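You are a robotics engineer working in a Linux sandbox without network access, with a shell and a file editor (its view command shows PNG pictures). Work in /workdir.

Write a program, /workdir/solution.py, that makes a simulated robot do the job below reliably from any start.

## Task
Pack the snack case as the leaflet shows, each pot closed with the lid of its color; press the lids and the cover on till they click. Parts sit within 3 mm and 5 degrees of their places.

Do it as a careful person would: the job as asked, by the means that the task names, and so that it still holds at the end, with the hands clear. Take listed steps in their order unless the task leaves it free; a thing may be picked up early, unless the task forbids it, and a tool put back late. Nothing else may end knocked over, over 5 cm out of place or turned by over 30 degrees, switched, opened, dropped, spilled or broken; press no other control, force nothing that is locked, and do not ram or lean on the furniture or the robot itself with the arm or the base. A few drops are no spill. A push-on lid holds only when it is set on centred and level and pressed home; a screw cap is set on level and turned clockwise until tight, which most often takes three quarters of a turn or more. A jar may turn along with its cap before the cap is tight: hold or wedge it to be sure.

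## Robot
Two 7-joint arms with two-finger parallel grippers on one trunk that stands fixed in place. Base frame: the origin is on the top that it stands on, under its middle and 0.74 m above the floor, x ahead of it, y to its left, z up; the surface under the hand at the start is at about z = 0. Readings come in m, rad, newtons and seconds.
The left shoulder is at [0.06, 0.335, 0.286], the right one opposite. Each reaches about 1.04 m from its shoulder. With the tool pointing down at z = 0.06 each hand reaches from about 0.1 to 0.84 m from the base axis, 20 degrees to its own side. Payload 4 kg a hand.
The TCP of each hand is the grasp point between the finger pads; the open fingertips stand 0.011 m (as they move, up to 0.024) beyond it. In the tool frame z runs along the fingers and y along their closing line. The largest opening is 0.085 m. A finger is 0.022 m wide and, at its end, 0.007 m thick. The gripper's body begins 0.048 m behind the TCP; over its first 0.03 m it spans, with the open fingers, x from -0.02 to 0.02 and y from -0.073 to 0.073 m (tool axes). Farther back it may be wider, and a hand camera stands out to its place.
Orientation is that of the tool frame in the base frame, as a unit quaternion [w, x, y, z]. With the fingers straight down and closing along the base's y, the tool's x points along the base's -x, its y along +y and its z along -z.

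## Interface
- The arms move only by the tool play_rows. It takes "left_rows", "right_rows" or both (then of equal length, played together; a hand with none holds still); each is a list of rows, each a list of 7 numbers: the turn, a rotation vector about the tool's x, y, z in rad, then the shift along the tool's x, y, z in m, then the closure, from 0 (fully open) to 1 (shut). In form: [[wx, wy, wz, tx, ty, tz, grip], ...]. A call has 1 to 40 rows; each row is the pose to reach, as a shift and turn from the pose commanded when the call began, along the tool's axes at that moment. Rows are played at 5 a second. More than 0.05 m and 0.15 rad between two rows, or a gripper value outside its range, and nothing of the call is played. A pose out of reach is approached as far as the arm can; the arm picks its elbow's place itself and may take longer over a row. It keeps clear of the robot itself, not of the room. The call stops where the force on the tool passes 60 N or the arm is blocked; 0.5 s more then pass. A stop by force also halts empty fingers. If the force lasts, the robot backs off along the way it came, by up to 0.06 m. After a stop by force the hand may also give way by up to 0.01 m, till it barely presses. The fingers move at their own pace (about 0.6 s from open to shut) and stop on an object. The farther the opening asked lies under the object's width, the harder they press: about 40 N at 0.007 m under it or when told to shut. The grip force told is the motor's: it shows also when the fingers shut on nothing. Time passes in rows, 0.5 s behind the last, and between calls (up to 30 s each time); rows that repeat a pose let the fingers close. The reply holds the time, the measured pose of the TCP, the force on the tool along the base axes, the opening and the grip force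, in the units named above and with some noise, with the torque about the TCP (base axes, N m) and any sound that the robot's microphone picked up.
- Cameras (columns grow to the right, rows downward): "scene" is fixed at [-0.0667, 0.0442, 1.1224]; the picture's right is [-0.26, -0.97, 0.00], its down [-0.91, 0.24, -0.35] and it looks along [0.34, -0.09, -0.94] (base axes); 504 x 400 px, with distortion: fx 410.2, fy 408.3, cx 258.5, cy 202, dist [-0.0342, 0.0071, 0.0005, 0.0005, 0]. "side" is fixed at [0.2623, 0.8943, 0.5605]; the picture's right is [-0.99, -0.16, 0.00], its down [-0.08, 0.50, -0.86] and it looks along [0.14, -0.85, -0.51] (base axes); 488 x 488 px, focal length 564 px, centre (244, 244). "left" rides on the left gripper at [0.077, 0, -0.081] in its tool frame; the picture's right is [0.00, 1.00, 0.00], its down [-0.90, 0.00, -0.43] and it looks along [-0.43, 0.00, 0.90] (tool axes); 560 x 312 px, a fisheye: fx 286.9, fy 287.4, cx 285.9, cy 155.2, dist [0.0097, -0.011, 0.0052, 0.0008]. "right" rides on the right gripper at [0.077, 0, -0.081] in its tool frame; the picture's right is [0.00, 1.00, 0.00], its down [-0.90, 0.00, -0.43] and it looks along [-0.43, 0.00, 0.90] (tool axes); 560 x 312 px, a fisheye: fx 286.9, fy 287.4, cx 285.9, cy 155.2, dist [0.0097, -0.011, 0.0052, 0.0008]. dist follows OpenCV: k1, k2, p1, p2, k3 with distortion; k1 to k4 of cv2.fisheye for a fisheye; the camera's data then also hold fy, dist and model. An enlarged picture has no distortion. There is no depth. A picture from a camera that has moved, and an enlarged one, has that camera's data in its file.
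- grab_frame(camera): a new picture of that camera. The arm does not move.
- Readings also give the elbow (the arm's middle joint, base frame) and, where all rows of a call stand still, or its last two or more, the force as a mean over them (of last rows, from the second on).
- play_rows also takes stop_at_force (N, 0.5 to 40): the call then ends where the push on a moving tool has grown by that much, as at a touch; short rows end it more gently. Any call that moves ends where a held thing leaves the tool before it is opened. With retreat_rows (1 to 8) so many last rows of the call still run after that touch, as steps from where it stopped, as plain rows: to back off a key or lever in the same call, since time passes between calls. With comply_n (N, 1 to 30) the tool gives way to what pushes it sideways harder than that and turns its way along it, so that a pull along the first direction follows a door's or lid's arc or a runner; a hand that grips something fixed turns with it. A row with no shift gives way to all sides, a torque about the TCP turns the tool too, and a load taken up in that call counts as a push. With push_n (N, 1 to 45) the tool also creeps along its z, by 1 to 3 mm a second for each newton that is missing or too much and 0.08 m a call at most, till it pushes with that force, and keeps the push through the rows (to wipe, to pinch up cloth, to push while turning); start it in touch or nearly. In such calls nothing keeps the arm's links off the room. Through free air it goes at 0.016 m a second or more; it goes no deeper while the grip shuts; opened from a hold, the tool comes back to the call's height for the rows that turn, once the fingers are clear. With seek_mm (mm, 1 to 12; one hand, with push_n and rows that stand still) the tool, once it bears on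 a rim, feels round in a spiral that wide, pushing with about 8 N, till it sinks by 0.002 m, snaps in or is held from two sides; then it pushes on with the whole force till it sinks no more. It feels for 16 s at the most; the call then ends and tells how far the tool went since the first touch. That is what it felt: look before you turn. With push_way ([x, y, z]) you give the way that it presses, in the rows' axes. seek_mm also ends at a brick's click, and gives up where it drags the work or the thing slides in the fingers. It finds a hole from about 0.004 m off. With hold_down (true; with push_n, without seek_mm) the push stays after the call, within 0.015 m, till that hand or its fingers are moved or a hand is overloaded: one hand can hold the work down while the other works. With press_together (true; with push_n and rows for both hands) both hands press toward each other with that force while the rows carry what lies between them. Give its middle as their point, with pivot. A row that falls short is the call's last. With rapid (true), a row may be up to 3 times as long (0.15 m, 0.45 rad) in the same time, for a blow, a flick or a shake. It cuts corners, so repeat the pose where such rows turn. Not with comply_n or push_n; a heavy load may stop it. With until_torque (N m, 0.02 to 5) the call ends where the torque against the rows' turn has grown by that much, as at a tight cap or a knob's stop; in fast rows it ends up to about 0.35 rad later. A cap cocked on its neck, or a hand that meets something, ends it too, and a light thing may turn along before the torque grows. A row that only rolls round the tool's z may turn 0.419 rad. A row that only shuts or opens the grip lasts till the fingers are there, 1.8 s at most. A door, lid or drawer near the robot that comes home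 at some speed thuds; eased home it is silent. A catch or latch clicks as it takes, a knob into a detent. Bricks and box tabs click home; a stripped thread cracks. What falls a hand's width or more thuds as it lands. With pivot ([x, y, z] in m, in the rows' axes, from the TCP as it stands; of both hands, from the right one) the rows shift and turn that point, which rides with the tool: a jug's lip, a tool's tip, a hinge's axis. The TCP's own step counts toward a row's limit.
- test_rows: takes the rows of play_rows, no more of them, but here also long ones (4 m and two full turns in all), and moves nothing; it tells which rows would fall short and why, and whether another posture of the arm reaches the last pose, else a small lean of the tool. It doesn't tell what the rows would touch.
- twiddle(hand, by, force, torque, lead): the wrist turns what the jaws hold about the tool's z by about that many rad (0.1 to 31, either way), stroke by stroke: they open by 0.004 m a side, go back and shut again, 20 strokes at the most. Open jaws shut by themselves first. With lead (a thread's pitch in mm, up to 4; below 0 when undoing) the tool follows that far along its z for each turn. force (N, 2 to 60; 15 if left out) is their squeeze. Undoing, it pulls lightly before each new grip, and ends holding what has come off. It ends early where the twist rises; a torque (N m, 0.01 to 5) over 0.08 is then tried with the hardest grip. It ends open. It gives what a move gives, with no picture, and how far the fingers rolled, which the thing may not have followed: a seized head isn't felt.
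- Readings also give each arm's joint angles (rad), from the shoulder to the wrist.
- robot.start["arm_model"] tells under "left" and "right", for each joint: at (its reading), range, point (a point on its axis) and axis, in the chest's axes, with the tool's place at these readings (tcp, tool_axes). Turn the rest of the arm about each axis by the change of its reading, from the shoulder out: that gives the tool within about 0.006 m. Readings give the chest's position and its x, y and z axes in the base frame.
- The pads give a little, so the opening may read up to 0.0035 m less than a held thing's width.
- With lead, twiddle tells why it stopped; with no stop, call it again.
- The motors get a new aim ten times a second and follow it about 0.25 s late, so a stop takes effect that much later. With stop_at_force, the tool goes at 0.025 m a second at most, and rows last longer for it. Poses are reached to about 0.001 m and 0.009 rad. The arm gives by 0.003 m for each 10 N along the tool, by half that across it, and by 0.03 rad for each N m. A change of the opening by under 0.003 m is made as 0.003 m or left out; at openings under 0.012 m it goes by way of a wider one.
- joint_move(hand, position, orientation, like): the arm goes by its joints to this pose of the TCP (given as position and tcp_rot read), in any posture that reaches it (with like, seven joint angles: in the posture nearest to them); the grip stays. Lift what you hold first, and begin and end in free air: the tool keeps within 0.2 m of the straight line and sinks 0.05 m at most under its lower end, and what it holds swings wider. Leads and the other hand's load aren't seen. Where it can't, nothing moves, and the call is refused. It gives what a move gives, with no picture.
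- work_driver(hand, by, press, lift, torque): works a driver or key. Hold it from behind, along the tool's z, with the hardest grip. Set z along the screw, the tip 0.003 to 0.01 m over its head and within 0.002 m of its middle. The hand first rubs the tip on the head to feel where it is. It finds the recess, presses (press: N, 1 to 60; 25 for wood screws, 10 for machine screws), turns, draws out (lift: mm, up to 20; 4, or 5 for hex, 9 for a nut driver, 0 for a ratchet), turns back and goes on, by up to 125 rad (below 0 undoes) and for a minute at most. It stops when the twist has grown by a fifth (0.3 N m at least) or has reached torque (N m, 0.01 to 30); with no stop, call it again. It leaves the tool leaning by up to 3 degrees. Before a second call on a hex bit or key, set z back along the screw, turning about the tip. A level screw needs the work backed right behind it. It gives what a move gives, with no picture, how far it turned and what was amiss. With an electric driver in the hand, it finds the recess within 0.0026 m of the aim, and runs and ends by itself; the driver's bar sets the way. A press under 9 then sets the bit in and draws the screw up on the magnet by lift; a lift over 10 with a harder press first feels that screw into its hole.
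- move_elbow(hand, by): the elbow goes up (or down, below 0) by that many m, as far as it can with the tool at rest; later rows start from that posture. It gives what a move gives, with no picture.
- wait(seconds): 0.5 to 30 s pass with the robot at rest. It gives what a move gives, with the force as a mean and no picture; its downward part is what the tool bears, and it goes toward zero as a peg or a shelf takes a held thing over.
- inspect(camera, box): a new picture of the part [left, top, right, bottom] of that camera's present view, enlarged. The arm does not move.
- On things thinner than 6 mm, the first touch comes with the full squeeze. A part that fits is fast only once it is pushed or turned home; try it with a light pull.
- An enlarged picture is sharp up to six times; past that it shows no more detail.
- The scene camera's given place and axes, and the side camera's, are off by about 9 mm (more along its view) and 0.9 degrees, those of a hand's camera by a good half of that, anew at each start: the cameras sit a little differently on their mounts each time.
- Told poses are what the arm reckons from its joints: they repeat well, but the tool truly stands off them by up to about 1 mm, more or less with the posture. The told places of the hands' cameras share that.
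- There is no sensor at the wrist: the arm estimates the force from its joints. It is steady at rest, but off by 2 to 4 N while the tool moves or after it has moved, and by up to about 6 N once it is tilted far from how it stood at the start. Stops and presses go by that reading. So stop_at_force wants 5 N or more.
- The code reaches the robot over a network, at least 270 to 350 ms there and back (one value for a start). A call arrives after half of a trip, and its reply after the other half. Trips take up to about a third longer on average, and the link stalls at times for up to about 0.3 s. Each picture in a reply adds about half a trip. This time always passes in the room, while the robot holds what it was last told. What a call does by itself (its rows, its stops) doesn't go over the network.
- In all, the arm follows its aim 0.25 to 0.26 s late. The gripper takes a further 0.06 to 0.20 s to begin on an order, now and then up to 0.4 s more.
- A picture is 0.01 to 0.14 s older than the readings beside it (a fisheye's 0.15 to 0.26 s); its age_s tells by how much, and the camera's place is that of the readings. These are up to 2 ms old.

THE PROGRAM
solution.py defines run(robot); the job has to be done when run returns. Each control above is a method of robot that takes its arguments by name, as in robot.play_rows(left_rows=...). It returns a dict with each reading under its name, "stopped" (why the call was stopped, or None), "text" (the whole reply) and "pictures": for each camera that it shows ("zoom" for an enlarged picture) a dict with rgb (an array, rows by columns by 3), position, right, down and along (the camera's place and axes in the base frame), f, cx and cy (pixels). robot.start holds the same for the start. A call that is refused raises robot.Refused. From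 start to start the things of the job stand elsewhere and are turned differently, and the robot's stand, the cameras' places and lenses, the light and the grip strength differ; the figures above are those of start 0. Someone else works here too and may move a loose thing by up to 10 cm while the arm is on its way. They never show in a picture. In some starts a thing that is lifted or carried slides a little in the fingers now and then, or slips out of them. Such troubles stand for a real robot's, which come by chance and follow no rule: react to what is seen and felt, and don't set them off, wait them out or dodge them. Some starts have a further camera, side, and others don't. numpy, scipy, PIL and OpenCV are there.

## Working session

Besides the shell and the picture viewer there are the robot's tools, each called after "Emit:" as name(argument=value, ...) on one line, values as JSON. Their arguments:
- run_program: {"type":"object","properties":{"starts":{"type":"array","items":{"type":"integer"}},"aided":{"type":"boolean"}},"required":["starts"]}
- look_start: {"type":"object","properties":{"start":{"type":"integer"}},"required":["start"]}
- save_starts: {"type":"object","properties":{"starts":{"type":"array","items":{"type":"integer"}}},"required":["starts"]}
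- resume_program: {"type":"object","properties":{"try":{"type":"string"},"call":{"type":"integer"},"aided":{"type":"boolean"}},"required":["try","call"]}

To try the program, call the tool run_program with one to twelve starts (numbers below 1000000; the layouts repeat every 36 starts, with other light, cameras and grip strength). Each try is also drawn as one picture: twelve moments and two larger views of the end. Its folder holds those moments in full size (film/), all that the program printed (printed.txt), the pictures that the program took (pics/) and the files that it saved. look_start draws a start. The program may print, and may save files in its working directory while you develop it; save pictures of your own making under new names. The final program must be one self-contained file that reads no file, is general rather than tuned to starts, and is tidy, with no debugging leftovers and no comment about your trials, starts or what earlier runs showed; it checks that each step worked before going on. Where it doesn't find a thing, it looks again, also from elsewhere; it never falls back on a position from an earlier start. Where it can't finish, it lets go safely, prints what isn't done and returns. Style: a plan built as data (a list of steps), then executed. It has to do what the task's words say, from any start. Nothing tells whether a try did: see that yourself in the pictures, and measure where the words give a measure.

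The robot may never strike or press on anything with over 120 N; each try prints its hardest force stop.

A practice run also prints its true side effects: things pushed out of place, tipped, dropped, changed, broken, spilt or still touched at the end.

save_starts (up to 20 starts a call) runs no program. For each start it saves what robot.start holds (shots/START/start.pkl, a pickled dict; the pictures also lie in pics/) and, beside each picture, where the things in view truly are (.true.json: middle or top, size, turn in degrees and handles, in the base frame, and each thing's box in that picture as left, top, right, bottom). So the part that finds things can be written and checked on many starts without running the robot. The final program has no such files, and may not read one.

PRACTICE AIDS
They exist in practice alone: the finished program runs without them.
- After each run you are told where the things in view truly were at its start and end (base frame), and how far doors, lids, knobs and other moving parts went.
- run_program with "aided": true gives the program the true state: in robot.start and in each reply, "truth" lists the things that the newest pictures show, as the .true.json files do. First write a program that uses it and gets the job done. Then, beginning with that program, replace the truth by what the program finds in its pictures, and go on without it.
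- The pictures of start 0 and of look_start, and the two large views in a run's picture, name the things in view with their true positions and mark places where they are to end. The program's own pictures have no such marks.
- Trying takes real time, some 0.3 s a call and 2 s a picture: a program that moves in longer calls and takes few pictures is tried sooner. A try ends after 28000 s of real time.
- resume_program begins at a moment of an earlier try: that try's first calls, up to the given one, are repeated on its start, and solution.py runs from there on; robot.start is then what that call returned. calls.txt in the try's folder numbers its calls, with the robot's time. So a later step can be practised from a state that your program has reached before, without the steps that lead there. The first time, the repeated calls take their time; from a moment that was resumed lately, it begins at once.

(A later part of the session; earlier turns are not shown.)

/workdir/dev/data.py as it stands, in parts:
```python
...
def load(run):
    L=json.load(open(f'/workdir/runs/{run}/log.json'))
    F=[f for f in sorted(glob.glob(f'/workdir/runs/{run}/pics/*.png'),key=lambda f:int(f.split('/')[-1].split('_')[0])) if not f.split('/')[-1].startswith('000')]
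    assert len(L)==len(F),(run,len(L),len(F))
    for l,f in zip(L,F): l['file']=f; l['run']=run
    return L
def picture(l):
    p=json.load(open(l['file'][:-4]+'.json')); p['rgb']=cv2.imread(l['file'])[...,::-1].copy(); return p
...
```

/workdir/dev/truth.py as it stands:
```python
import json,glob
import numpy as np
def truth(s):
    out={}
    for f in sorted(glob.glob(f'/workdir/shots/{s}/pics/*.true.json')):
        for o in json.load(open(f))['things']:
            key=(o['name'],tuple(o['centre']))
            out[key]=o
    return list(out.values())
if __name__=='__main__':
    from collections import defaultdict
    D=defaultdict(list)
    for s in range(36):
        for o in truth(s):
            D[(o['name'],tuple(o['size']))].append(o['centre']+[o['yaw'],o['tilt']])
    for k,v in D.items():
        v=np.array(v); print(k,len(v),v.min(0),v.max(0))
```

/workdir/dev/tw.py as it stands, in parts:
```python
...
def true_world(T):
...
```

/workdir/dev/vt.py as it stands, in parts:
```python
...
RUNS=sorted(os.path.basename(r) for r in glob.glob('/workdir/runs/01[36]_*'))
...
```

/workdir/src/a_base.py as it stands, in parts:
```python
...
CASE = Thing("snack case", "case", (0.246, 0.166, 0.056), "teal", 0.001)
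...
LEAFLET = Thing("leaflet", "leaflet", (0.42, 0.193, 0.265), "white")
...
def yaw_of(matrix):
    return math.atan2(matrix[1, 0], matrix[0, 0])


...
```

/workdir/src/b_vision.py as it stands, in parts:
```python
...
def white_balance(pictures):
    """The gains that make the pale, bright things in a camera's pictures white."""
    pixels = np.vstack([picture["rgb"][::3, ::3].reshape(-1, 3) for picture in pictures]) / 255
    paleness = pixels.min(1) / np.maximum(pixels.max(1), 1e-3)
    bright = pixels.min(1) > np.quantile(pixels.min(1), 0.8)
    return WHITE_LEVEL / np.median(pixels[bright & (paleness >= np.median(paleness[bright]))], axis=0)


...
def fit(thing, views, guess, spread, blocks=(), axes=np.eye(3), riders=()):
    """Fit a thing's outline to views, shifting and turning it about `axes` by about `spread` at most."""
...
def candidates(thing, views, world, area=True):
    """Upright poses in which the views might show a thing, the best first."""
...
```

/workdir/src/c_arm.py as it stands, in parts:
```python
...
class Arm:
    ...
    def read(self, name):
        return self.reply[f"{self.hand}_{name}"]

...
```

```bash
cd /workdir && cat dev/v3.py dev/v7.py dev/v9.py dev/data.py dev/t_plan.py dev/mont.py; export OMP_NUM_THREADS=1; python3 dev/vt.py
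```

```text
from vt import *
C=pickle.load(open('/workdir/dev/cal.pkl','rb'))
def test(run):
    L=load(run); ls=[l for l in L if l['tag'] in('survey','calib')]
    V=[mkview(l,*C[run][l['hand']]) for l in ls]; T=true_world([o for l in ls for o in l['truth']])
    T.update({k:v for k,v in true_world(ls[-5]['truth']).items() if k in SHORT_DIVIDERS}); W={}; o=run[2:3]+run[9:]; t=time.time()
    for th in [CASE,LEAFLET,*DIVIDERS,*TRAYS[::-1],COVER,*SMALL_THINGS]:
        if th is LEAFLET: c=[fit(th,V,upright(W[CASE][:3,3]+(0.285,0,0),-math.pi/2),(0.06,0.06,0,0,0,0.06),blocks_in(W))]; c=[fit(th,V,c[0].where,(0.015,0.015,0,0,0,0.03),blocks_in(W))]
        else: c=candidates(th,V,W,np.linalg.norm(MAP-W[LONG_DIVIDER][:3,3],axis=-1)<0.14 if th is TRAYS[1] else True)
        if c: W[th]=c[0].where
        if th not in T: o+=' |  ?'; continue
        refs=[T[k] for k in SHORT_DIVIDERS] if th in SHORT_DIVIDERS else [T[th]]
        e=lambda s:min(distance(s.where,r) for r in refs)
        yok=lambda s:th.kind!='pack' or abs(err(s.where,T[th],2*math.pi)[3])<10
        good=[s for s in c if e(s)<(0.006 if th is not LEAFLET else 0.02) and yok(s)]; bad=[s for s in c if e(s)>0.012 or not yok(s)]
        o+=f" |{'*' if not good or c[0] is not good[0] else ' '}{100*good[0].score if good else 0:2.0f}/{100*bad[0].score if bad else 0:2.0f} {1000*e(good[0]) if good else 9:.0f}"
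    return o+f' {time.time()-t:.0f}s'
if __name__=='__main__':
    from multiprocessing import Pool
    print('case leaf long s1 s2 trayR trayL cover potB Y R lidB Y R oat crack rais')
    for o in Pool(2).imap(test,RUNS[:10]+RUNS[11:13]): print(o)
from vt import *
C=pickle.load(open('/workdir/dev/cal.pkl','rb'))
NAMES={t.name:t for t in [*SMALL_THINGS,COVER]}
def one(run):
    rng=np.random.default_rng(1); L=load(run); R=[]
    for i,l in enumerate(L):
        stage,_,name=l['tag'].partition(' ')
        if name not in NAMES or stage not in('hover','down','held','done'): continue
        th=NAMES[name]; T=true_world(l['truth']); 
        if th not in T: continue
        o=[o for o in l['truth'] if TRUE_NAMES.get(o['name']) is th][0]
        if o['tilt']>2: continue
        v=mkview(l,*C[run][l['hand']]); z=mkview(L[i+1],*C[run][l['hand']]) if 'zoom' in L[i+1]['tag'] else None
        tool=toolof(l); bl=blocks_in(T,th,LEAFLET); per=2*math.pi if th.kind=='pack' else math.pi
        ref=T[th]
        if stage in('held','done') and CASE in T:
            c=fit(CASE,[v],T[CASE],(.005,.005,.001,0,0,.02),blocks_of(th,T[th])); ref=c.where@inverse(T[CASE])@T[th]
            R.append((stage,'case','p',run,err(c.where,T[CASE]),c.score,c.points))
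            T={k:(c.where@inverse(T[CASE])@w) for k,w in T.items()}; bl=blocks_in(T,th,LEAFLET)
        for tag,vs in(('p',[v]),('z',[z])):
            if vs[0] is None: continue
            if stage=='held':
                d=rng.uniform(-1,1,3)*(.008,0,.008); s=fit(th,vs,shifted(ref,tool[:3,:3]@d),(.014,.001,.014,0,.12,0.02*(th.kind in('pack','cover'))),bl,tool[:3,:3])
            else:
                d=rng.uniform(-1,1,3)*(.005,.005,0); s=fit(th,vs,shifted(ref,d),(.01,.01,0,0,0,0 if th.kind in SECTIONS else .1),bl)
            e=err(s.where,ref); e[3]*=th.kind not in SECTIONS
            if stage=='held': e[:3]=tool[:3,:3].T@e[:3]; e[3]=math.degrees(tilt_of(s.where))
            else: e[:3]=upright((0,0,0),tool_angles(tool)[0])[:3,:3].T@e[:3]
            R.append((stage,th.name if th.kind=='pack' else th.kind,tag,run+' '+name,e,s.score,s.points))
    return R
if __name__=='__main__':
    from multiprocessing import Pool
    R=sum(Pool(2).map(one,RUNS),[]); pickle.dump(R,open('/tmp/R.pkl','wb'))
    for k in sorted({r[:3] for r in R}):
        rr=[r for r in R if r[:3]==k]; E=np.array([r[4] for r in rr]); S=np.array([r[5] for r in rr]); bad=np.linalg.norm(E[:,:3],axis=1)>3.5
        print(f'{k[0]:5s} {k[1][:7]:7s} {k[2]} n{len(rr):3d} mean',E[~bad].mean(0),'sd',E[~bad].std(0),f'score {S.min():.2f}/{np.median(S):.2f} pts {min(r[6] for r in rr)} bad {bad.sum()}',[r[3][2:3]+r[3][9:18] for r,b in zip(rr,bad) if b][:3])
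from vt import *
C=pickle.load(open('/workdir/dev/cal.pkl','rb'))
NAMES={t.name:t for t in [*SMALL_THINGS,COVER]}; R={}
for run in RUNS:
    L=load(run)
    for i,l in enumerate(L):
        stage,_,name=l['tag'].partition(' ')
        if stage=='hover' and name[:-5] in NAMES: th=NAMES[name[:-5]]
        elif stage=='calib' or (stage=='done' and 'zoom' not in name and name!='cover'): th=CASE
        else: continue
        T=true_world(l['truth'])
        if th not in T: continue
        v=mkview(l,*C[run][l['hand']]); bl=blocks_in(T,th,LEAFLET)
        w=fit(th,[v],T[th],(.003,.003,0,0,0,0 if th.kind in SECTIONS else .02),bl).where; e=trace(v,th,w,0.003,bl)
        if e is None: continue
        o,s=e.match(np.zeros(len(e.points)),0.0007); P=apply(inverse(w),e.points); E=apply(inverse(w),[v.eye])[0]; O=e.outward@w[:3,:3]
        for p,a,b,n in zip(P,o,s,O):
            if th.kind in SECTIONS: r=np.hypot(*p[:2]); k=(th.kind,round(r*1000,1),round(p[2]*1000),'near' if p[:2]@unit(E[:2])>r*.5 else 'far' if p[:2]@unit(E[:2])<-r*.5 else 'side'); a*=np.sign(n[:2]@p[:2])
            else:
                h=np.array(HANDLE if th is COVER else th.size)/2; ax=np.argmax(np.abs(p[:2])-h[:2]); 
                k=(th.name[:6],'top' if p[2]>th.size[2]-th.rounding-2e-4 else 'bot' if p[2]<th.size[2]-2*h[2]+th.rounding+2e-4 else 'vert','xy'[ax]+('in' if h[ax]-abs(p[ax])>0.0022 else ''),'near' if E[ax]*np.sign(p[ax])>h[ax] else 'far'); a*=np.sign(n[ax]*p[ax])
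            R.setdefault(k,[]).append((a,b))
for k in sorted(R,key=str):
    a,b=np.array(R[k]).T; g=b>0.12
    if g.sum()>150 and k[1]!='vert': print(*k,f'n{len(a)} hit{g.mean():.2f} med {1000*np.median(a[g]):.2f} sd {1000*a[g].std():.2f}')
import json,glob,cv2,numpy as np
def load(run):
    L=json.load(open(f'/workdir/runs/{run}/log.json'))
    F=[f for f in sorted(glob.glob(f'/workdir/runs/{run}/pics/*.png'),key=lambda f:int(f.split('/')[-1].split('_')[0])) if not f.split('/')[-1].startswith('000')]
    assert len(L)==len(F),(run,len(L),len(F))
    for l,f in zip(L,F): l['file']=f; l['run']=run
    return L
def picture(l):
    p=json.load(open(l['file'][:-4]+'.json')); p['rgb']=cv2.imread(l['file'])[...,::-1].copy(); return p
def bgr(l,label=None):
    x=cv2.imread(l['file']); cv2.putText(x,label or l['run'][4:]+' '+l['tag'],(4,14),0,0.5,(0,0,255),1); return x
import sys,time; sys.path.insert(0,'/workdir/dev')
exec(''.join(open(f'/workdir/{f}').read() for f in('src/a_base.py','src/c_arm.py','src/d_grasp.py','dev/tw.py')))
from truth import truth
for s in range(36):
    W=true_world(truth(s)); out=[]; t=time.time()
    if LEAFLET not in W: W[LEAFLET]=upright([0.635,W[CASE][1,3],0],-np.pi/2)
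    for st in PLAN:
        th=st.thing; seat=W[st.support]@upright(st.seat,st.turn)
        sol=np.vstack([solids_of(k,v) for k,v in W.items() if k is not th and (k is not st.support or k is CASE)])
        G=grasps(th,W[th],equal_seats(th,seat),sol)
        if G:
            g=G[0]; tool=W[th]@inverse(g.grip); out.append(f"{g.hand[0]}{tool_angles(tool)[1]:+.1f}/{1000*(inverse(g.grip)[2,3]-tip_reach(grip_width(th))):2.0f}"+(f"@{1000*abs(inverse(g.grip)[0,3]):2.0f}" if th.kind=='divider' else ''))
        else: out.append('  NONE   ')
        W[th]=seat
    print(f'{s:2d}',' '.join(o.replace('+0.0','    ').replace('-0.0','    ') for o in out),f'{time.time()-t:.0f}s')
import sys,cv2,numpy as np
def mont(ims,cols,out,size=None):
    if size: ims=[cv2.resize(i,size,interpolation=cv2.INTER_AREA if i.shape[1]>size[0] else cv2.INTER_CUBIC) for i in ims]
    h=max(i.shape[0] for i in ims);w=max(i.shape[1] for i in ims)
    rows=(len(ims)+cols-1)//cols
    M=np.zeros((rows*h,cols*w,3),np.uint8)
    for k,i in enumerate(ims):
        if i.ndim==2:i=cv2.cvtColor(i,cv2.COLOR_GRAY2BGR)
        M[k//cols*h:k//cols*h+i.shape[0],k%cols*w:k%cols*w+i.shape[1]]=i
    cv2.imwrite(out,M)
if __name__=='__main__':
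    cols=int(sys.argv[1]); sc=float(sys.argv[2]); ims=[]
    for f in sys.argv[3:]:
        i=cv2.imread(f); i=cv2.resize(i,None,fx=sc,fy=sc,interpolation=cv2.INTER_CUBIC if sc>1 else cv2.INTER_AREA)
        cv2.putText(i,f.split('/')[-1][:-4],(4,14),0,0.45,(0,0,255),1); ims.append(i)
    mont(ims,cols,'/workdir/dev/view/m.png')Traceback (most recent call last):
  File "/workdir/dev/vt.py", line 32, in <module>
    t=time.time(); pickle.dump({r:cal(r) for r in RUNS},open('/workdir/dev/cal.pkl','wb')); print(time.time()-t)
                                  ~~~^^^
  File "/workdir/dev/vt.py", line 25, in cal
    best=max((fit(CASE,V,upright(p,y),(0.03,0.03,0,0,0,0.15)) for p in colour_spots(CASE,V,(),2) for y in -math.pi/2+np.array([-0.25,0,0.25])),key=lambda s:s.score)
                                                                       ~~~~~~~~~~~~^^^^^^^^^^^^^
  File "<string>", line 513, in colour_spots
  File "<string>", line 498, in colour_map
  File "<string>", line 491, in blocks_in
AttributeError: 'tuple' object has no attribute 'items'
```

```bash
cd /workdir && export OMP_NUM_THREADS=1 && python3 - <<'E'
s=open('dev/vt.py').read()
a=s.index("        best=max((fit(CASE"); b=s.index("\n",a)
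s=s[:a]+"        best=candidates(CASE,V,{})[0]"+s[b:]
open('dev/vt.py','w').write(s)
E
python3 dev/vt.py && cd dev && python3 v3.py && python3 v7.py
```

```text
013_start1 l coarse [ 1.4 -0.9  0.  -0.6] 0.35 mount [-0.5  0.2 -2.3] [4.5 6.6 1.7] case [ 0.1 -0.9  0.  -0.5] 0.45 per-view rms [0.1 0.4 0.3 0. ]
013_start1 r coarse [ 1.9 -1.4  0.  -0.9] 0.32 mount [-2.6  2.2  3.6] [ 0.7  9.5 -8.6] case [ 2.  -0.3  0.  -0.2] 0.43 per-view rms [0.1 0.6 0.2 0.1]
013_start10 l coarse [-0.5 -0.8  0.   0.1] 0.27 mount [-2.7 -0.2 -5.1] [5.7 3.4 4.2] case [-0.6 -1.2  0.  -0.2] 0.42 per-view rms [0.1 0.8 0.5 0.1]
013_start10 r coarse [ 3.5 -2.4  0.   0.5] 0.17 mount [0.1 2.6 7.1] [ 4.9 -8.6  7. ] case [2.3 0.3 0.  0.1] 0.44 per-view rms [0.1 0.4 0.4 0.1]
013_start11 l coarse [-3.  -7.4  0.  -0.2] 0.14 mount [-0.2 -3.1  6.9] [-1.2 -1.  -1.2] case [-1.1 -0.9  0.  -0.4] 0.43 per-view rms [0.1 0.1 0.2 0.1]
013_start11 r coarse [ 0.2 -2.1  0.  -0.6] 0.14 mount [ 2.3 -0.2  5.3] [ 2.4  2.6 -8.9] case [ 0.6 -0.3  0.  -0.4] 0.43 per-view rms [0.1 0.2 0.2 0. ]
013_start3 l coarse [-0.5 -1.2  0.  -0.2] 0.22 mount [1.3 0.4 3. ] [ 8.7  3.2 -3.6] case [-0.4 -1.4  0.  -0.2] 0.45 per-view rms [0.1 0.4 0.5 0. ]
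013_start3 r coarse [5.8 0.3 0.  0.9] 0.15 mount [-6.2 -3.3 -5.3] [-3.9 -8.6 10.5] case [ 0.9 -0.   0.   0.3] 0.41 per-view rms [0.1 0.2 0.3 0.1]
013_start4 l coarse [-2.3 -7.2  0.  -0.4] 0.12 mount [-2.8 -4.1  7.5] [6.6 1.5 5.2] case [-0.5  0.3  0.  -0.5] 0.41 per-view rms [0.1 0.4 0.5 0.1]
013_start4 r coarse [ 0.  -1.3  0.   0.3] 0.16 mount [-2.7 -3.  -5.2] [8.7 0.7 2.5] case [ 0.3 -0.3  0.  -0.3] 0.42 per-view rms [0.2 0.3 0.2 0.1]
013_start5 l coarse [-0.3  1.8  0.   0.7] 0.15 mount [-1.2  3.1  9.9] [-4.   1.8  3.4] case [0.3 1.7 0.  0.4] 0.43 per-view rms [0.2 0.3 0.3 0.1]
013_start5 r coarse [ 1.1 -4.3  0.  -1.4] 0.09 mount [ 2.5 -8.6  1.3] [-3.1  0.3 -3.3] case [ 0.8 -1.   0.  -0.2] 0.4 per-view rms [0.1 0.2 0.3 0.1]
013_start6 l coarse [ 5.1  9.9  0.  -0.3] 0.13 mount [ 5.2  0.6 10.5] [ 4.  -5.3  2.5] case [-0.3  0.2  0.  -0.6] 0.45 per-view rms [0.1 0.9 0.2 0.1]
013_start6 r coarse [-1.7  2.   0.   0.2] 0.17 mount [-4.2  0.7 -9.4] [8.3 2.4 0.7] case [-1.7 -0.3  0.  -0.3] 0.44 per-view rms [0.1 0.8 0.2 0. ]
013_start7 l coarse [-1.6 -0.3  0.  -1.8] 0.11 mount [ 6.1 -0.3  9.8] [ 4.4  2.8 -2. ] case [-0.  -0.8  0.  -0.1] 0.43 per-view rms [0.1 0.2 0.3 0.1]
013_start7 r coarse [ 2.3 -0.9  0.   0.5] 0.27 mount [0.1 1.  1.8] [5.8 1.  3. ] case [ 1.4 -0.4  0.   0.2] 0.43 per-view rms [0.1 0.2 0.4 0. ]
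013_start8 l coarse [ 0.2 -2.4  0.   0.6] 0.26 mount [0.8 0.2 1.9] [ 4.4 -6.4  4.7] case [ 0.5 -0.6  0.   0.2] 0.42 per-view rms [0.1 0.2 0.2 0. ]
013_start8 r coarse [-0.4 -6.6  0.  -0. ] 0.14 mount [ -1.7   3.6 -10.3] [ 0.8  6.3 -3.9] case [2.3 0.5 0.  0.3] 0.38 per-view rms [0.1 0.5 0.4 0.1]
013_start9 l coarse [-1.6 -0.5  0.  -0.4] 0.16 mount [-0.7 -3.3  1.6] [-2.8 -6.9  5.8] case [-1.2 -0.5  0.  -0.2] 0.42 per-view rms [0.1 0.1 0.3 0.1]
013_start9 r coarse [-0.5 -1.2  0.   0.4] 0.18 mount [-1.3  1.4 -1. ] [-10.9   1.8  11.4] case [-0.8 -0.8  0.  -0.3] 0.43 per-view rms [0.1 0.4 0.5 0.1]
016_start1 l coarse [ 1.2 -0.8  0.  -0.6] 0.33 mount [ 0.2  0.3 -2.3] [3.8 4.3 0.6] case [ 0.1 -0.9  0.  -0.5] 0.45 per-view rms [0.1 0.4 0.2 0. ]
016_start1 r coarse [ 2.  -1.2  0.  -0.9] 0.33 mount [-2.8  2.1  3.6] [ 0.8  9.8 -7.2] case [ 2.  -0.1  0.  -0.2] 0.44 per-view rms [0.1 0.4 0.2 0.1]
016_start12 l coarse [ 0.7 -1.1  0.   1.5] 0.16 mount [0.8 3.6 6.8] [ 5.4 -4.9  7.1] case [-0.5 -0.6  0.   0.3] 0.38 per-view rms [0.1 0.5 0.5 0.1]
016_start12 r coarse [ 1.2 -0.7  0.   0.4] 0.23 mount [-1.7 -3.7  4.1] [-15.   -5.7  -5.1] case [ 1.6 -1.   0.   0.3] 0.44 per-view rms [0.1 0.2 0.3 0. ]
016_start13 l coarse [-5.  -8.3  0.  -0.1] 0.14 mount [ 0.9 -2.3  9. ] [ 3.8 -3.1 -6.9] case [-0.  -1.4  0.  -0.1] 0.4 per-view rms [0.2 0.7 0.8 0.1]
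016_start13 r coarse [4.2 2.1 0.  2. ] 0.12 mount [ 0.7 -5.1 -3.5] [-0.4  7.2  3.1] case [ 1.9 -0.2  0.   0.1] 0.35 per-view rms [0.3 0.9 1.  0.1]
016_start3 l coarse [-0.5 -1.1  0.  -0.3] 0.23 mount [1.3 0.3 2.9] [ 8.9  3.5 -3.1] case [-0.4 -1.2  0.  -0.2] 0.45 per-view rms [0.1 0.6 0.4 0. ]
016_start3 r coarse [ 5.  -0.4  0.  -0.3] 0.12 mount [-5.8 -3.4 -5.4] [ -4.2 -10.   11. ] case [ 0.8 -0.1  0.   0.2] 0.42 per-view rms [0.2 0.2 0.3 0.1]
016_start4 l coarse [-2.2 -7.2  0.  -0.4] 0.12 mount [-2.1 -3.8  7.6] [ 7.4 -0.2  4.7] case [-0.5  0.3  0.  -0.5] 0.41 per-view rms [0.1 0.4 0.4 0.1]
016_start4 r coarse [ 0.3 -0.8  0.   0.3] 0.17 mount [-2.4 -3.2 -5.2] [ 7.6 -0.3  0.6] case [ 0.5 -0.3  0.  -0.3] 0.42 per-view rms [0.1 0.3 0.3 0.1]
016_start6 l coarse [ 5.1  9.9  0.  -0.3] 0.13 mount [ 5.2  0.6 10.5] [ 4.  -5.3  2.5] case [-0.3  0.2  0.  -0.6] 0.45 per-view rms [0.1 0.9 0.2 0.1]
016_start6 r coarse [-2.1  2.   0.   0.4] 0.17 mount [-3.8  1.1 -9.4] [ 9.4  1.4 -0.6] case [-1.9 -0.2  0.  -0.2] 0.43 per-view rms [0.1 0.9 0.2 0.1]
016_start7 l coarse [-1.6 -0.3  0.  -1.8] 0.11 mount [ 6.1 -0.3  9.8] [ 4.4  2.8 -2. ] case [-0.  -0.8  0.  -0.1] 0.43 per-view rms [0.1 0.2 0.3 0.1]
016_start7 r coarse [2.4 0.3 0.  0.5] 0.28 mount [0.1 0.9 1.7] [5.3 1.  4.4] case [ 1.5 -0.1  0.   0.1] 0.44 per-view rms [0.1 0.2 0.4 0.1]
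016_start9 l coarse [-1.5 -0.5  0.  -0.5] 0.17 mount [-0.7 -3.   1.6] [-2.3 -7.   5.4] case [-1.1 -0.5  0.  -0.2] 0.43 per-view rms [0.  0.1 0.3 0. ]
016_start9 r coarse [-1.1 -1.7  0.   0. ] 0.2 mount [-2.   1.3 -0.9] [-10.7   4.1  10.5] case [-0.9 -0.7  0.  -0.2] 0.43 per-view rms [0.2 0.4 0.5 0.1]
30.53065586090088
case leaf long s1 s2 trayR trayL cover potB Y R lidB Y R oat crack rais
31 | 48/ 7 2 | 44/ 0 7 | 44/24 2 | 50/ 0 1 | 50/ 0 1 | 56/ 0 1 | 46/14 0 | 43/24 1 | 36/18 1 | 35/17 2 | 39/11 1 | 33/ 9 0 | 42/ 0 1 | 41/ 0 0 | 51/20 0 | 37/20 1 | 45/18 1 14s
310 | 49/ 7 2 | 38/ 0 7 | 37/21 1 | 42/19 2 | 51/30 2 | 48/ 0 2 | 45/ 7 1 | 39/22 2 | 30/18 1 | 31/13 2 | 38/17 1 | 38/10 2 | 37/ 0 0 | 39/ 0 1 | 32/16 0 | 36/13 1 | 47/17 1 14s
311 | 37/ 8 1 | 37/ 0 8 | 47/22 1 | 48/14 0 | 47/16 0 | 49/ 0 1 | 47/ 7 1 | 66/29 1 | 31/12 3 | 36/11 1 | 32/15 1 | 41/10 2 | 33/ 3 2 | 37/18 0 | 46/22 2 | 34/12 0 | 48/21 3 14s
33 | 46/ 7 1 | 44/ 0 10 | 47/19 1 | 39/12 1 | 39/15 1 | 52/ 0 1 | 44/ 7 1 | 44/25 2 | 31/15 1 | 30/12 1 | 39/18 1 | 40/ 9 1 | 37/13 0 | 32/ 0 1 | 42/18 1 | 42/17 0 | 41/19 1 15s
34 | 48/ 7 1 | 40/ 0 6 | 49/22 0 | 52/18 1 | 45/18 1 | 55/27 1 | 54/ 5 2 | 51/22 0 | 41/16 2 | 32/16 1 | 39/12 2 | 46/10 2 | 44/11 2 | 41/ 0 2 | 45/28 3 | 34/16 2 | 50/20 1 15s
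35 | 49/ 7 2 | 39/ 0 7 | 45/20 1 | 44/11 1 | 46/ 0 1 | 49/ 0 0 | 46/ 7 1 |*51/83 0 | 27/10 4 | 42/14 3 | 28/14 2 | 40/10 2 | 38/14 2 | 38/19 1 | 34/22 1 | 32/26 3 | 42/31 1 15s
36 | 50/ 6 0 | 40/ 0 4 | 44/22 2 | 45/17 2 | 40/17 2 | 63/ 0 2 | 59/ 6 1 | 56/34 2 | 31/10 0 | 32/12 3 | 39/20 1 | 38/ 9 1 | 44/12 1 | 39/14 2 | 49/23 1 | 38/23 2 | 49/23 0 15s
37 | 52/ 8 1 | 46/ 0 10 | 42/20 1 | 45/ 8 1 | 49/ 8 1 | 49/ 0 1 | 56/ 7 1 | 44/25 1 | 32/14 2 | 35/14 1 | 43/20 1 | 43/10 0 | 37/19 1 | 45/14 1 | 47/17 1 | 39/31 2 | 46/18 1 15s
38 | 49/ 6 1 | 34/ 0 4 | 44/18 1 | 40/14 2 | 41/14 1 | 44/ 0 0 | 45/ 5 2 | 54/30 1 | 29/18 3 | 34/11 1 | 34/14 1 | 38/ 8 1 | 36/11 1 | 35/ 9 1 | 36/17 0 | 33/15 2 | 38/14 0 15s
39 | 50/ 6 1 | 40/ 0 4 | 36/22 1 | 44/ 0 1 | 40/ 8 1 | 41/ 0 2 | 56/ 6 5 | 58/22 1 | 42/17 1 | 30/18 1 | 31/14 1 | 37/ 9 2 | 39/13 2 | 37/11 2 | 40/21 1 | 35/17 2 | 47/12 1 14s
612 | 41/ 8 2 | 42/ 0 6 | 52/25 1 | 46/31 1 | 48/31 1 | 53/ 0 1 | 54/19 1 | 47/25 1 | 32/12 2 | 31/14 1 | 40/27 1 | 36/ 8 0 | 39/ 3 1 | 38/13 1 | 41/24 1 | 36/17 1 | 42/21 1 14s
613 | 47/ 7 1 | 40/ 0 10 | 41/24 1 | 44/13 2 | 39/13 2 | 40/ 0 4 | 54/ 6 1 | 52/18 1 | 32/14 2 | 32/14 0 | 39/11 0 | 40/10 0 | 39/ 6 1 | 39/ 0 1 | 43/23 2 | 35/22 1 | 43/17 0 14s
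done  case    p n161 mean [ 0.3 -0.2  0.  -0.1] sd [1.  0.8 0.5 0.3] score 0.18/0.42 pts 84 bad 3 ['34', '613', '64']
done  cover   p n 16 mean [-0.4 -0.1  0.   0.1] sd [0.3 0.1 0.  0.1] score 0.57/0.81 pts 52 bad 3 ['31 cover', '34 cover', '64 cover']
done  cover   z n 16 mean [-0.1  0.1  0.   0.1] sd [0.5 0.2 0.  0.1] score 0.54/0.80 pts 52 bad 0 []
done  cracker p n 15 mean [-0.5 -0.   0.  -0. ] sd [0.8 0.6 0.  0.4] score 0.42/0.47 pts 52 bad 0 []
done  cracker z n 15 mean [-0.4  0.1  0.   0.1] sd [0.8 0.6 0.  0.3] score 0.34/0.47 pts 52 bad 0 []
done  lid     p n 48 mean [-0.  -0.2  0.   0. ] sd [0.5 0.6 0.  0. ] score 0.22/0.31 pts 85 bad 0 []
done  lid     z n 48 mean [ 0.  -0.1  0.   0. ] sd [0.5 0.6 0.  0. ] score 0.30/0.38 pts 85 bad 0 []
done  oat bit p n 16 mean [-0.2  0.2  0.   0.2] sd [0.9 0.5 0.  0.3] score 0.48/0.54 pts 53 bad 1 ['34 oat bit']
done  oat bit z n 16 mean [0.  0.2 0.  0. ] sd [0.8 0.7 0.  0.2] score 0.42/0.51 pts 52 bad 2 ['612 oat bi', '64 oat bit']
done  pot     p n 51 mean [ 0.4 -0.1  0.   0. ] sd [0.5 0.6 0.  0. ] score 0.29/0.38 pts 96 bad 0 []
done  pot     z n 51 mean [0.4 0.  0.  0. ] sd [0.5 0.6 0.  0. ] score 0.40/0.46 pts 96 bad 0 []
done  raisin  p n 15 mean [ 0.3 -0.   0.  -0. ] sd [0.4 0.5 0.  0.3] score 0.48/0.55 pts 78 bad 0 []
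done  raisin  z n 15 mean [ 0.3  0.1  0.  -0. ] sd [0.5 0.6 0.  0.4] score 0.51/0.55 pts 78 bad 0 []
down  cover   p n 18 mean [0.5 0.5 0.  0.1] sd [0.4 0.8 0.  0.2] score 0.58/0.79 pts 58 bad 0 []
down  cracker p n 15 mean [ 0.3 -0.   0.   0. ] sd [0.9 0.9 0.  0.4] score 0.37/0.44 pts 101 bad 0 []
down  lid     p n 52 mean [-0.3 -0.3  0.   0. ] sd [0.9 0.8 0.  0. ] score 0.27/0.37 pts 38 bad 0 []
down  oat bit p n 16 mean [ 0.4  0.1  0.  -0.2] sd [0.8 0.8 0.  0.6] score 0.22/0.38 pts 64 bad 2 ['39 oat bit', '64 oat bit']
down  pot     p n 58 mean [0.4 0.1 0.  0. ] sd [0.9 0.9 0.  0. ] score 0.29/0.42 pts 21 bad 0 []
down  raisin  p n 17 mean [ 0.3 -0.3  0.   0.1] sd [0.8 0.7 0.  0.3] score 0.46/0.55 pts 78 bad 0 []
held  case    p n165 mean [ 0.3 -0.3  0.1 -0.1] sd [1.  0.8 0.4 0.3] score 0.18/0.40 pts 71 bad 8 ['310', '34', '38']
held  cover   p n 16 mean [-0.8 -0.5  2.   1. ] sd [1.  0.5 0.6 0.5] score 0.48/0.68 pts 27 bad 2 ['34 cover', '63 cover']
held  cover   z n 16 mean [-0.8 -0.3  1.8  0.8] sd [1.1 0.4 0.7 0.5] score 0.48/0.77 pts 25 bad 2 ['34 cover', '63 cover']
held  cracker p n 15 mean [-0.8  0.   0.6  2.6] sd [1.3 0.6 1.1 0.9] score 0.38/0.44 pts 38 bad 2 ['63 cracker', '66 cracker']
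held  cracker z n 15 mean [-1.  -0.1  1.   2.1] sd [0.9 0.5 0.8 1.6] score 0.27/0.43 pts 70 bad 1 ['34 cracker']
held  lid     p n 50 mean [ 0.4 -0.1 -0.2  2.1] sd [0.8 0.7 0.8 3. ] score 0.15/0.29 pts 76 bad 5 ['31 red lid', '311 red li', '34 yellow ']
held  lid     z n 50 mean [ 0.2 -0.1 -0.1  2.4] sd [1.  0.8 0.7 3.6] score 0.19/0.32 pts 75 bad 3 ['34 yellow ', '34 red lid', '35 red lid']
held  oat bit p n 16 mean [ 0.9 -0.2  2.7  4.1] sd [0. 0. 0. 0.] score 0.41/0.49 pts 31 bad 15 ['31 oat bit', '310 oat bi', '35 oat bit']
held  oat bit z n 16 mean [ 0.8 -0.1  0.1  9.1] sd [0. 0. 0. 0.] score 0.45/0.52 pts 29 bad 15 ['31 oat bit', '310 oat bi', '35 oat bit']
held  pot     p n 52 mean [-1.7 -0.1  0.9  0.9] sd [0.7 0.5 0.5 0.6] score 0.25/0.39 pts 79 bad 14 ['31 red pot', '310 red po', '34 red pot']
held  pot     z n 52 mean [-1.7 -0.1  0.8  0.8] sd [0.6 0.6 0.6 0.4] score 0.27/0.43 pts 79 bad 9 ['31 red pot', '612 blue p', '612 yellow']
held  raisin  p n 16 mean [-1.2 -0.2  1.3  0.8] sd [0.6 0.6 0.4 0.4] score 0.16/0.56 pts 49 bad 2 ['39 raisin ', '61 raisin ']
held  raisin  z n 16 mean [-1.2 -0.2  1.2  1.2] sd [1.2 0.7 0.6 0.4] score 0.53/0.57 pts 50 bad 0 []
hover cover   p n 18 mean [-0.2  0.5  0.   0.2] sd [0.5 0.8 0.  0.2] score 0.58/0.81 pts 52 bad 0 []
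hover cover   z n 18 mean [0.1 0.7 0.  0.2] sd [0.5 0.8 0.  0.2] score 0.59/0.79 pts 52 bad 0 []
hover cracker p n 15 mean [-0.  -0.1  0.  -0. ] sd [0.7 1.1 0.  0.5] score 0.31/0.42 pts 68 bad 0 []
hover cracker z n 15 mean [0.3 0.2 0.  0.1] sd [0.8 1.  0.  0.3] score 0.35/0.45 pts 68 bad 1 ['35 cracker']
hover lid     p n 52 mean [-0.2 -0.3  0.   0. ] sd [0.9 0.8 0.  0. ] score 0.25/0.31 pts 85 bad 0 []
hover lid     z n 52 mean [-0.  -0.2  0.   0. ] sd [0.9 0.8 0.  0. ] score 0.26/0.34 pts 85 bad 0 []
hover oat bit p n 16 mean [ 0.   0.   0.  -0.2] sd [1.2 0.7 0.  0.3] score 0.38/0.46 pts 62 bad 1 ['39 oat bit']
hover oat bit z n 16 mean [ 0.2  0.2  0.  -0.1] sd [0.8 0.7 0.  0.3] score 0.42/0.47 pts 62 bad 1 ['613 oat bi']
hover pot     p n 58 mean [-0.  0.  0.  0.] sd [1.1 0.9 0.  0. ] score 0.27/0.38 pts 96 bad 0 []
hover pot     z n 58 mean [0.3 0.1 0.  0. ] sd [0.9 0.8 0.  0. ] score 0.39/0.46 pts 96 bad 0 []
hover raisin  p n 17 mean [-0.1 -0.3  0.   0. ] sd [0.7 0.7 0.  0.3] score 0.47/0.53 pts 78 bad 0 []
hover raisin  z n 17 mean [ 0.1 -0.2  0.   0. ] sd [0.7 0.7 0.  0.3] score 0.51/0.55 pts 78 bad 0 []
```

```bash
cd /workdir/dev && export OMP_NUM_THREADS=1 && python3 v9.py
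```

```text
cover top y far n864 hit1.00 med -0.27 sd 0.15
cracke top x far n240 hit1.00 med 0.03 sd 0.12
cracke top y far n540 hit1.00 med -0.10 sd 0.09
lid 23.3 11 far n832 hit1.00 med 0.31 sd 0.30
lid 23.3 11 near n832 hit0.57 med -0.27 sd 0.08
lid 23.3 11 side n832 hit0.78 med -0.28 sd 0.50
lid 24.5 10 far n405 hit1.00 med -0.06 sd 0.08
lid 24.5 10 near n832 hit1.00 med 0.17 sd 0.11
lid 24.5 10 side n832 hit1.00 med 0.02 sd 0.08
oat bi top y far n704 hit0.99 med -0.19 sd 0.10
pot 19.4 36 far n928 hit1.00 med 0.07 sd 0.03
pot 19.4 36 near n928 hit1.00 med 0.09 sd 0.05
pot 19.4 36 side n928 hit1.00 med 0.07 sd 0.06
pot 21.0 36 far n928 hit1.00 med 0.03 sd 0.03
pot 21.0 36 near n928 hit1.00 med 0.06 sd 0.06
pot 21.0 36 side n928 hit1.00 med 0.03 sd 0.04
raisin top x far n272 hit1.00 med 0.07 sd 0.08
raisin top x near n272 hit1.00 med 0.15 sd 0.16
raisin top y far n782 hit1.00 med -0.08 sd 0.06
snack  top x far n11144 hit0.99 med -0.05 sd 0.36
snack  top x near n1082 hit0.68 med -0.23 sd 0.34
snack  top xin far n11246 hit0.57 med 0.15 sd 0.46
snack  top xin near n1085 hit0.97 med 0.06 sd 0.22
snack  top y far n12384 hit0.99 med 0.01 sd 0.34
snack  top y near n1136 hit0.79 med -0.06 sd 0.46
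snack  top yin far n12763 hit0.70 med 0.19 sd 0.37
snack  top yin near n1146 hit0.95 med 0.04 sd 0.26
```

```bash
cd /workdir && cat runs/016_*/out.txt | grep -o ' g[0-9.]* .*' | sed 's/^ g[0-9.]* //' | sed 's/[0-9.-]\+/N/g' | sort | uniq -c | sort -rn | head -14; grep -h -A14 '^long divider' runs/016_start3/out.txt | cut -c1-170; grep -h -A22 '^cover' runs/016_start3/out.txt | cut -c1-170
```

```text
    763 
     29 heard: snap
     17 stopped in row N (left hand): the force on the tool changed by as much as was asked; the c
     17 stopped in row N (left hand): the force on the tool changed by as much as was asked; the 
     13 stopped in row N (right hand): the force on the tool changed by as much as was asked; the 
      8 stopped in row N (right hand): the force on the tool changed by as much as was asked; the
      5 stops so far: N, the hardest at N N
      1 stops so far: N, the hardest at N N | stopped in row N (right hand): the force on the tool passed its limit at N N (the reading
      1 stopped in row N (right hand): the held thing left the tool; the commanded pose is now the
long divider
  grasp left [1.62 0.17] 0.39 tcp in thing [-4.1  0.  39.9]
  91 hover err [ 0.1 -0.4  0.6] [-4. -0. -3.] F[0.0, -0.9, -1.2] w0.0195 g0.0 
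     at hover TRUE-exp [0. 0. 0.] yaw 0.0 tilt 0 [0.009, 0.051]
  96 down err [-0.6  0.5 -0.7] [ 4. -3. -2.] F[-0.5, -0.2, -0.5] w0.0195 g0.1 
     at down TRUE-exp [0. 0. 0.] yaw 0.0 tilt 0 [0.009, 0.051]
  98 closed err [-0.5  0.3 -0.5] [ 4. -3. -2.] F[-0.3, 0.1, 0.6] w0.0027 g29.8 
  99 lifted  F[-1.6, -0.3, -1.3] w0.0027 g30.6 
     lifted TRUE-exp [-0.7 -1.1 -0.2] yaw 0.0 tilt 0 [0.072, 0.114]
  104 over err [-0.3  0.1 -0.4] [1. 2. 7.] F[-0.8, -1.6, 0.3] w0.0027 g30.0 
    !! held TRUE-exp [-0.  -0.7 -4.1] yaw -0.5 tilt 0 [0.068, 0.111]
     support TRUE-exp [0. 0. 0.] yaw 0.0 tilt 0 [0.0, 0.056]
  correcting [-0.  -0.7 -4.1]
  110 touch err [-0.5 -0.4 -1. ] [ 3.  3. -0.] F[-0.3, 0.6, 1.2] w0.0027 g29.9 stopped in row 13 (left hand): the force on the tool changed by as much as was asked; the 
  111 opened err [-0.5 -0.3 -1. ] [ 3.  3. -0.] F[-0.9, 0.7, 0.4] w0.0189 g0.0 
cover
  grasp right [-1.52 -0.  ] 0.09 tcp in thing [-0.   0.  38.4]
  536 hover err [-0.2  0.4  0.3] [ 1.  4. -1.] F[-0.5, -1.7, -1.8] w0.0323 g0.1 
     at hover TRUE-exp [1. 0. 0.] yaw 0.0 tilt 0 [0.005, 0.035]
  541 down err [0.  0.7 0.6] [ 1.  4. -4.] F[0.6, 1.5, 1.0] w0.0319 g0.1 
     at down TRUE-exp [1. 0. 0.] yaw 0.0 tilt 0 [0.005, 0.035]
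  542 closed err [0.3 0.5 1. ] [ 1.  4. -1.] F[0.9, 1.4, 1.1] w0.016 g29.1 
  544 lifted  F[-0.5, 0.5, -2.5] w0.016 g29.7 
     lifted TRUE-exp [-0.6 -0.  -0.2] yaw 0.2 tilt 0 [0.072, 0.102]
  548 over err [-1.2  0.3 -0.2] [ 0. -3. -0.] F[0.0, 0.4, -2.2] w0.016 g29.4 
     held TRUE-exp [ 0.2 -0.8  0.2] yaw -0.1 tilt 0 [0.07, 0.102]
     support TRUE-exp [0. 0. 0.] yaw 0.0 tilt 0 [0.0, 0.056]
  552 touch err [-0.1  0.1  2.3] [ 1. -1. -0.] F[0.2, -0.5, 1.0] w0.016 g29.2 stopped in row 5 (right hand): the force on the tool changed by as much as was asked; the 
  553 opened err [-0.2 -1.   2.4] [ 1. -1. -0.] F[-0.1, 0.6, 1.2] w0.0323 g0.2 
  558 on top err [-0.1  0.4  0.4] [ 1. -1.  1.] F[-0.1, 1.1, -0.2] w0.0 g25.1 
  560 push 15 err [ 0.5  0.7 -0.1] [ 1. -1.  0.] F[-1.9, -0.3, 15.5] w0.0 g25.4 
  562 push 25 err [ 0.2  0.5 -1. ] [ 1. -1.  0.] F[-4.3, -3.3, 23.7] w0.0 g25.1 heard: snap
  564 eased err [-0.1 -0.3 28.6] [1. 4. 0.] F[-0.1, -0.6, -2.0] w0.0 g25.0 
     done TRUE-exp [0. 0. 0.] yaw 0.0 tilt 0 [0.048, 0.078]
     case TRUE-exp [0. 0. 0.] yaw 0.0 tilt 0 [0.0, 0.056]
```

```bash
cd /workdir && grep -h '!!' runs/016_*/out.txt | cut -c1-130; grep -h 'closed' runs/016_start3/out.txt | cut -c1-120
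```

```text
    !! held TRUE-exp [-0.8 -0.2 -1.3] yaw -0.4 tilt 4 [0.063, 0.122]
    !! done TRUE-exp [ 1.4 -1.  24. ] yaw 0.0 tilt 19 [0.005, 0.097]
    !! held TRUE-exp [-0.3 -0.6  0.1] yaw 0.3 tilt 9 [0.056, 0.127]
    !! done TRUE-exp [-9.  2. 20.] yaw 1.0 tilt 15 [0.045, 0.121]
    !! at down TRUE-exp [ 50. -28.   0.] yaw 4.0 tilt 0 [0.0, 0.036]
  !! MOVED late
    !! done TRUE-exp [ 8.  -4.   3.5] yaw -56.0 tilt 15 [0.031, 0.057]
    !! held TRUE-exp [-0.  -0.7 -4.1] yaw -0.5 tilt 0 [0.068, 0.111]
    !! lifted TRUE-exp [  1.7  -1.2 -66.5] yaw -5.2 tilt 0 [0.005, 0.041]
  !! LOST at lift
  !! LANDED {'name': 'blue dip pot', 'centre': [0.363, 0.333, 0.023], 'size': [0.042, 0.042, 0.036], 'yaw': -93.0, 'tilt': 0, 'foo
    !! held TRUE-exp [ 0.9 -1.3 -4.5] yaw 0.3 tilt 0 [0.067, 0.097]
    !! held TRUE-exp [ 0.3 -0.1  2.3] yaw -1.7 tilt 0 [0.072, 0.109]
    !! held TRUE-exp [ 0.  -0.7 -3.7] yaw 0.5 tilt 3 [0.065, 0.116]
    !! done TRUE-exp [12. -9.  0.] yaw -16.0 tilt 0 [0.006, 0.042]
!! SETBACK no grasp
    !! lifted TRUE-exp [-0.7 -0.2 -2.7] yaw -3.0 tilt 0 [0.07, 0.081]
    !! held TRUE-exp [ 0.5 -0.1 -4.3] yaw 0.5 tilt 1 [0.067, 0.097]
  98 closed err [-0.5  0.3 -0.5] [ 4. -3. -2.] F[-0.3, 0.1, 0.6] w0.0027 g29.8 
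  124 closed err [0.4 0.2 1. ] [-3. -0.  1.] F[-1.0, 0.7, -0.3] w0.0027 g29.9 
  151 closed err [ 0.5 -0.7 -0.8] [-3. -0.  1.] F[-1.2, -1.3, 0.0] w0.0027 g29.9 
  191 closed err [ 0.3 -0.2  0.8] [ 0. -6. -1.] F[-0.6, -0.9, 2.1] w0.0399 g17.0 
  206 closed err [0.2 0.1 0.3] [-0.  4. -2.] F[0.4, 0.5, 1.4] w0.0399 g17.0 
  239 closed err [-1.1 -0.5  0.8] [ 4. -1. -2.] F[-0.9, 0.0, 2.5] w0.0397 g13.7 
  274 closed err [-1.7  0.1  0. ] [0. 2. 4.] F[0.1, 0.2, 0.5] w0.0397 g16.4 
  304 closed err [0.2 0.6 0.4] [ 5.  2. -2.] F[-0.3, -0.5, -0.9] w0.0491 g27.1 
  341 closed err [0.2 1.1 0.7] [ 2.  5. -3.] F[1.6, 0.8, 1.0] w0.0491 g25.4 
  387 closed err [-0.9  0.  -0.1] [-2.  6. -5.] F[-1.6, -0.2, 0.7] w0.0487 g21.4 
  428 closed err [-0.8  0.6  0.4] [-6. -1. -3.] F[-0.9, 0.4, 3.0] w0.0279 g16.4 
  468 closed err [-0.9  0.2  0.2] [-1. -1.  0.] F[-1.1, -0.3, 0.2] w0.0397 g9.0 
  506 closed err [-0.6 -0.2  0.1] [1. 2. 1.] F[-2.1, 0.4, 3.4] w0.0353 g19.9 
  542 closed err [0.3 0.5 1. ] [ 1.  4. -1.] F[0.9, 1.4, 1.1] w0.016 g29.1 
```

```bash
cd /workdir && export OMP_NUM_THREADS=1 && cat > dev/q1.py <<'E'
from vt import *
from truth import truth
D=[]
for s in range(36):
    W=true_world(truth(s))
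    if LEAFLET in W: D.append([*1000*(W[LEAFLET][:2,3]-W[CASE][:2,3]),1000*W[LEAFLET][1,3],math.degrees(yaw_of(W[LEAFLET]))])
D=np.array(D); print(len(D),D.min(0),D.max(0))
for run in RUNS[::2]:
    L=load(run); o=run
    for h in('left','right'):
        a=white_balance([picture(l) for l in L if l.get('hand')==h and l['tag'] in('survey','calib')]); b=white_balance([picture(l) for l in L if l.get('hand')==h and l['tag'] in('survey',)])
        o+=f' {100*a} {100*b/a}'
    print(o)
E
cd dev && python3 q1.py
```

```text
33 [ 248.  -39. -202.  -93.] [309.  39. 124. -88.]
013_start1 [100.9 100.3  99.2] [95.8 95.8 95.4] [100.9 102.  106.1] [102.8 101.7 101.2]
013_start11 [100.9 104.3 112. ] [97.3 97.8 97. ] [84.6 86.2 93.7] [105.3 104.4 104.8]
013_start4 [101.4 101.4 109.3] [92.3 92.3 91.8] [ 99.2 103.1 113.3] [99.5 98.9 98.8]
013_start6 [80.9 83.1 90. ] [91.5 91.3 90.7] [85.  85.  93.2] [106.4 106.4 105.9]
013_start8 [ 99.8 102.  106.7] [97.4 97.8 97.7] [ 96.1  98.7 104.3] [101.6 101.1 100.6]
016_start1 [100.9 100.9  99.2] [95.8 95.8 95.9] [100.9 102.  105.5] [102.8 101.7 101.8]
016_start13 [ 99.8 104.3 111.3] [97.4 97.8 97.6] [ 99.8 100.9 108. ] [104.  102.2 102.4]
016_start4 [101.4 101.4 109.3] [92.8 92.3 91.8] [ 99.2 103.1 113.3] [99.5 98.9 98.8]
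016_start7 [100.3 105.5 111.3] [89.7 90.2 89.7] [81.6 82.3 83.1] [102.3 102.3 102.3]
```

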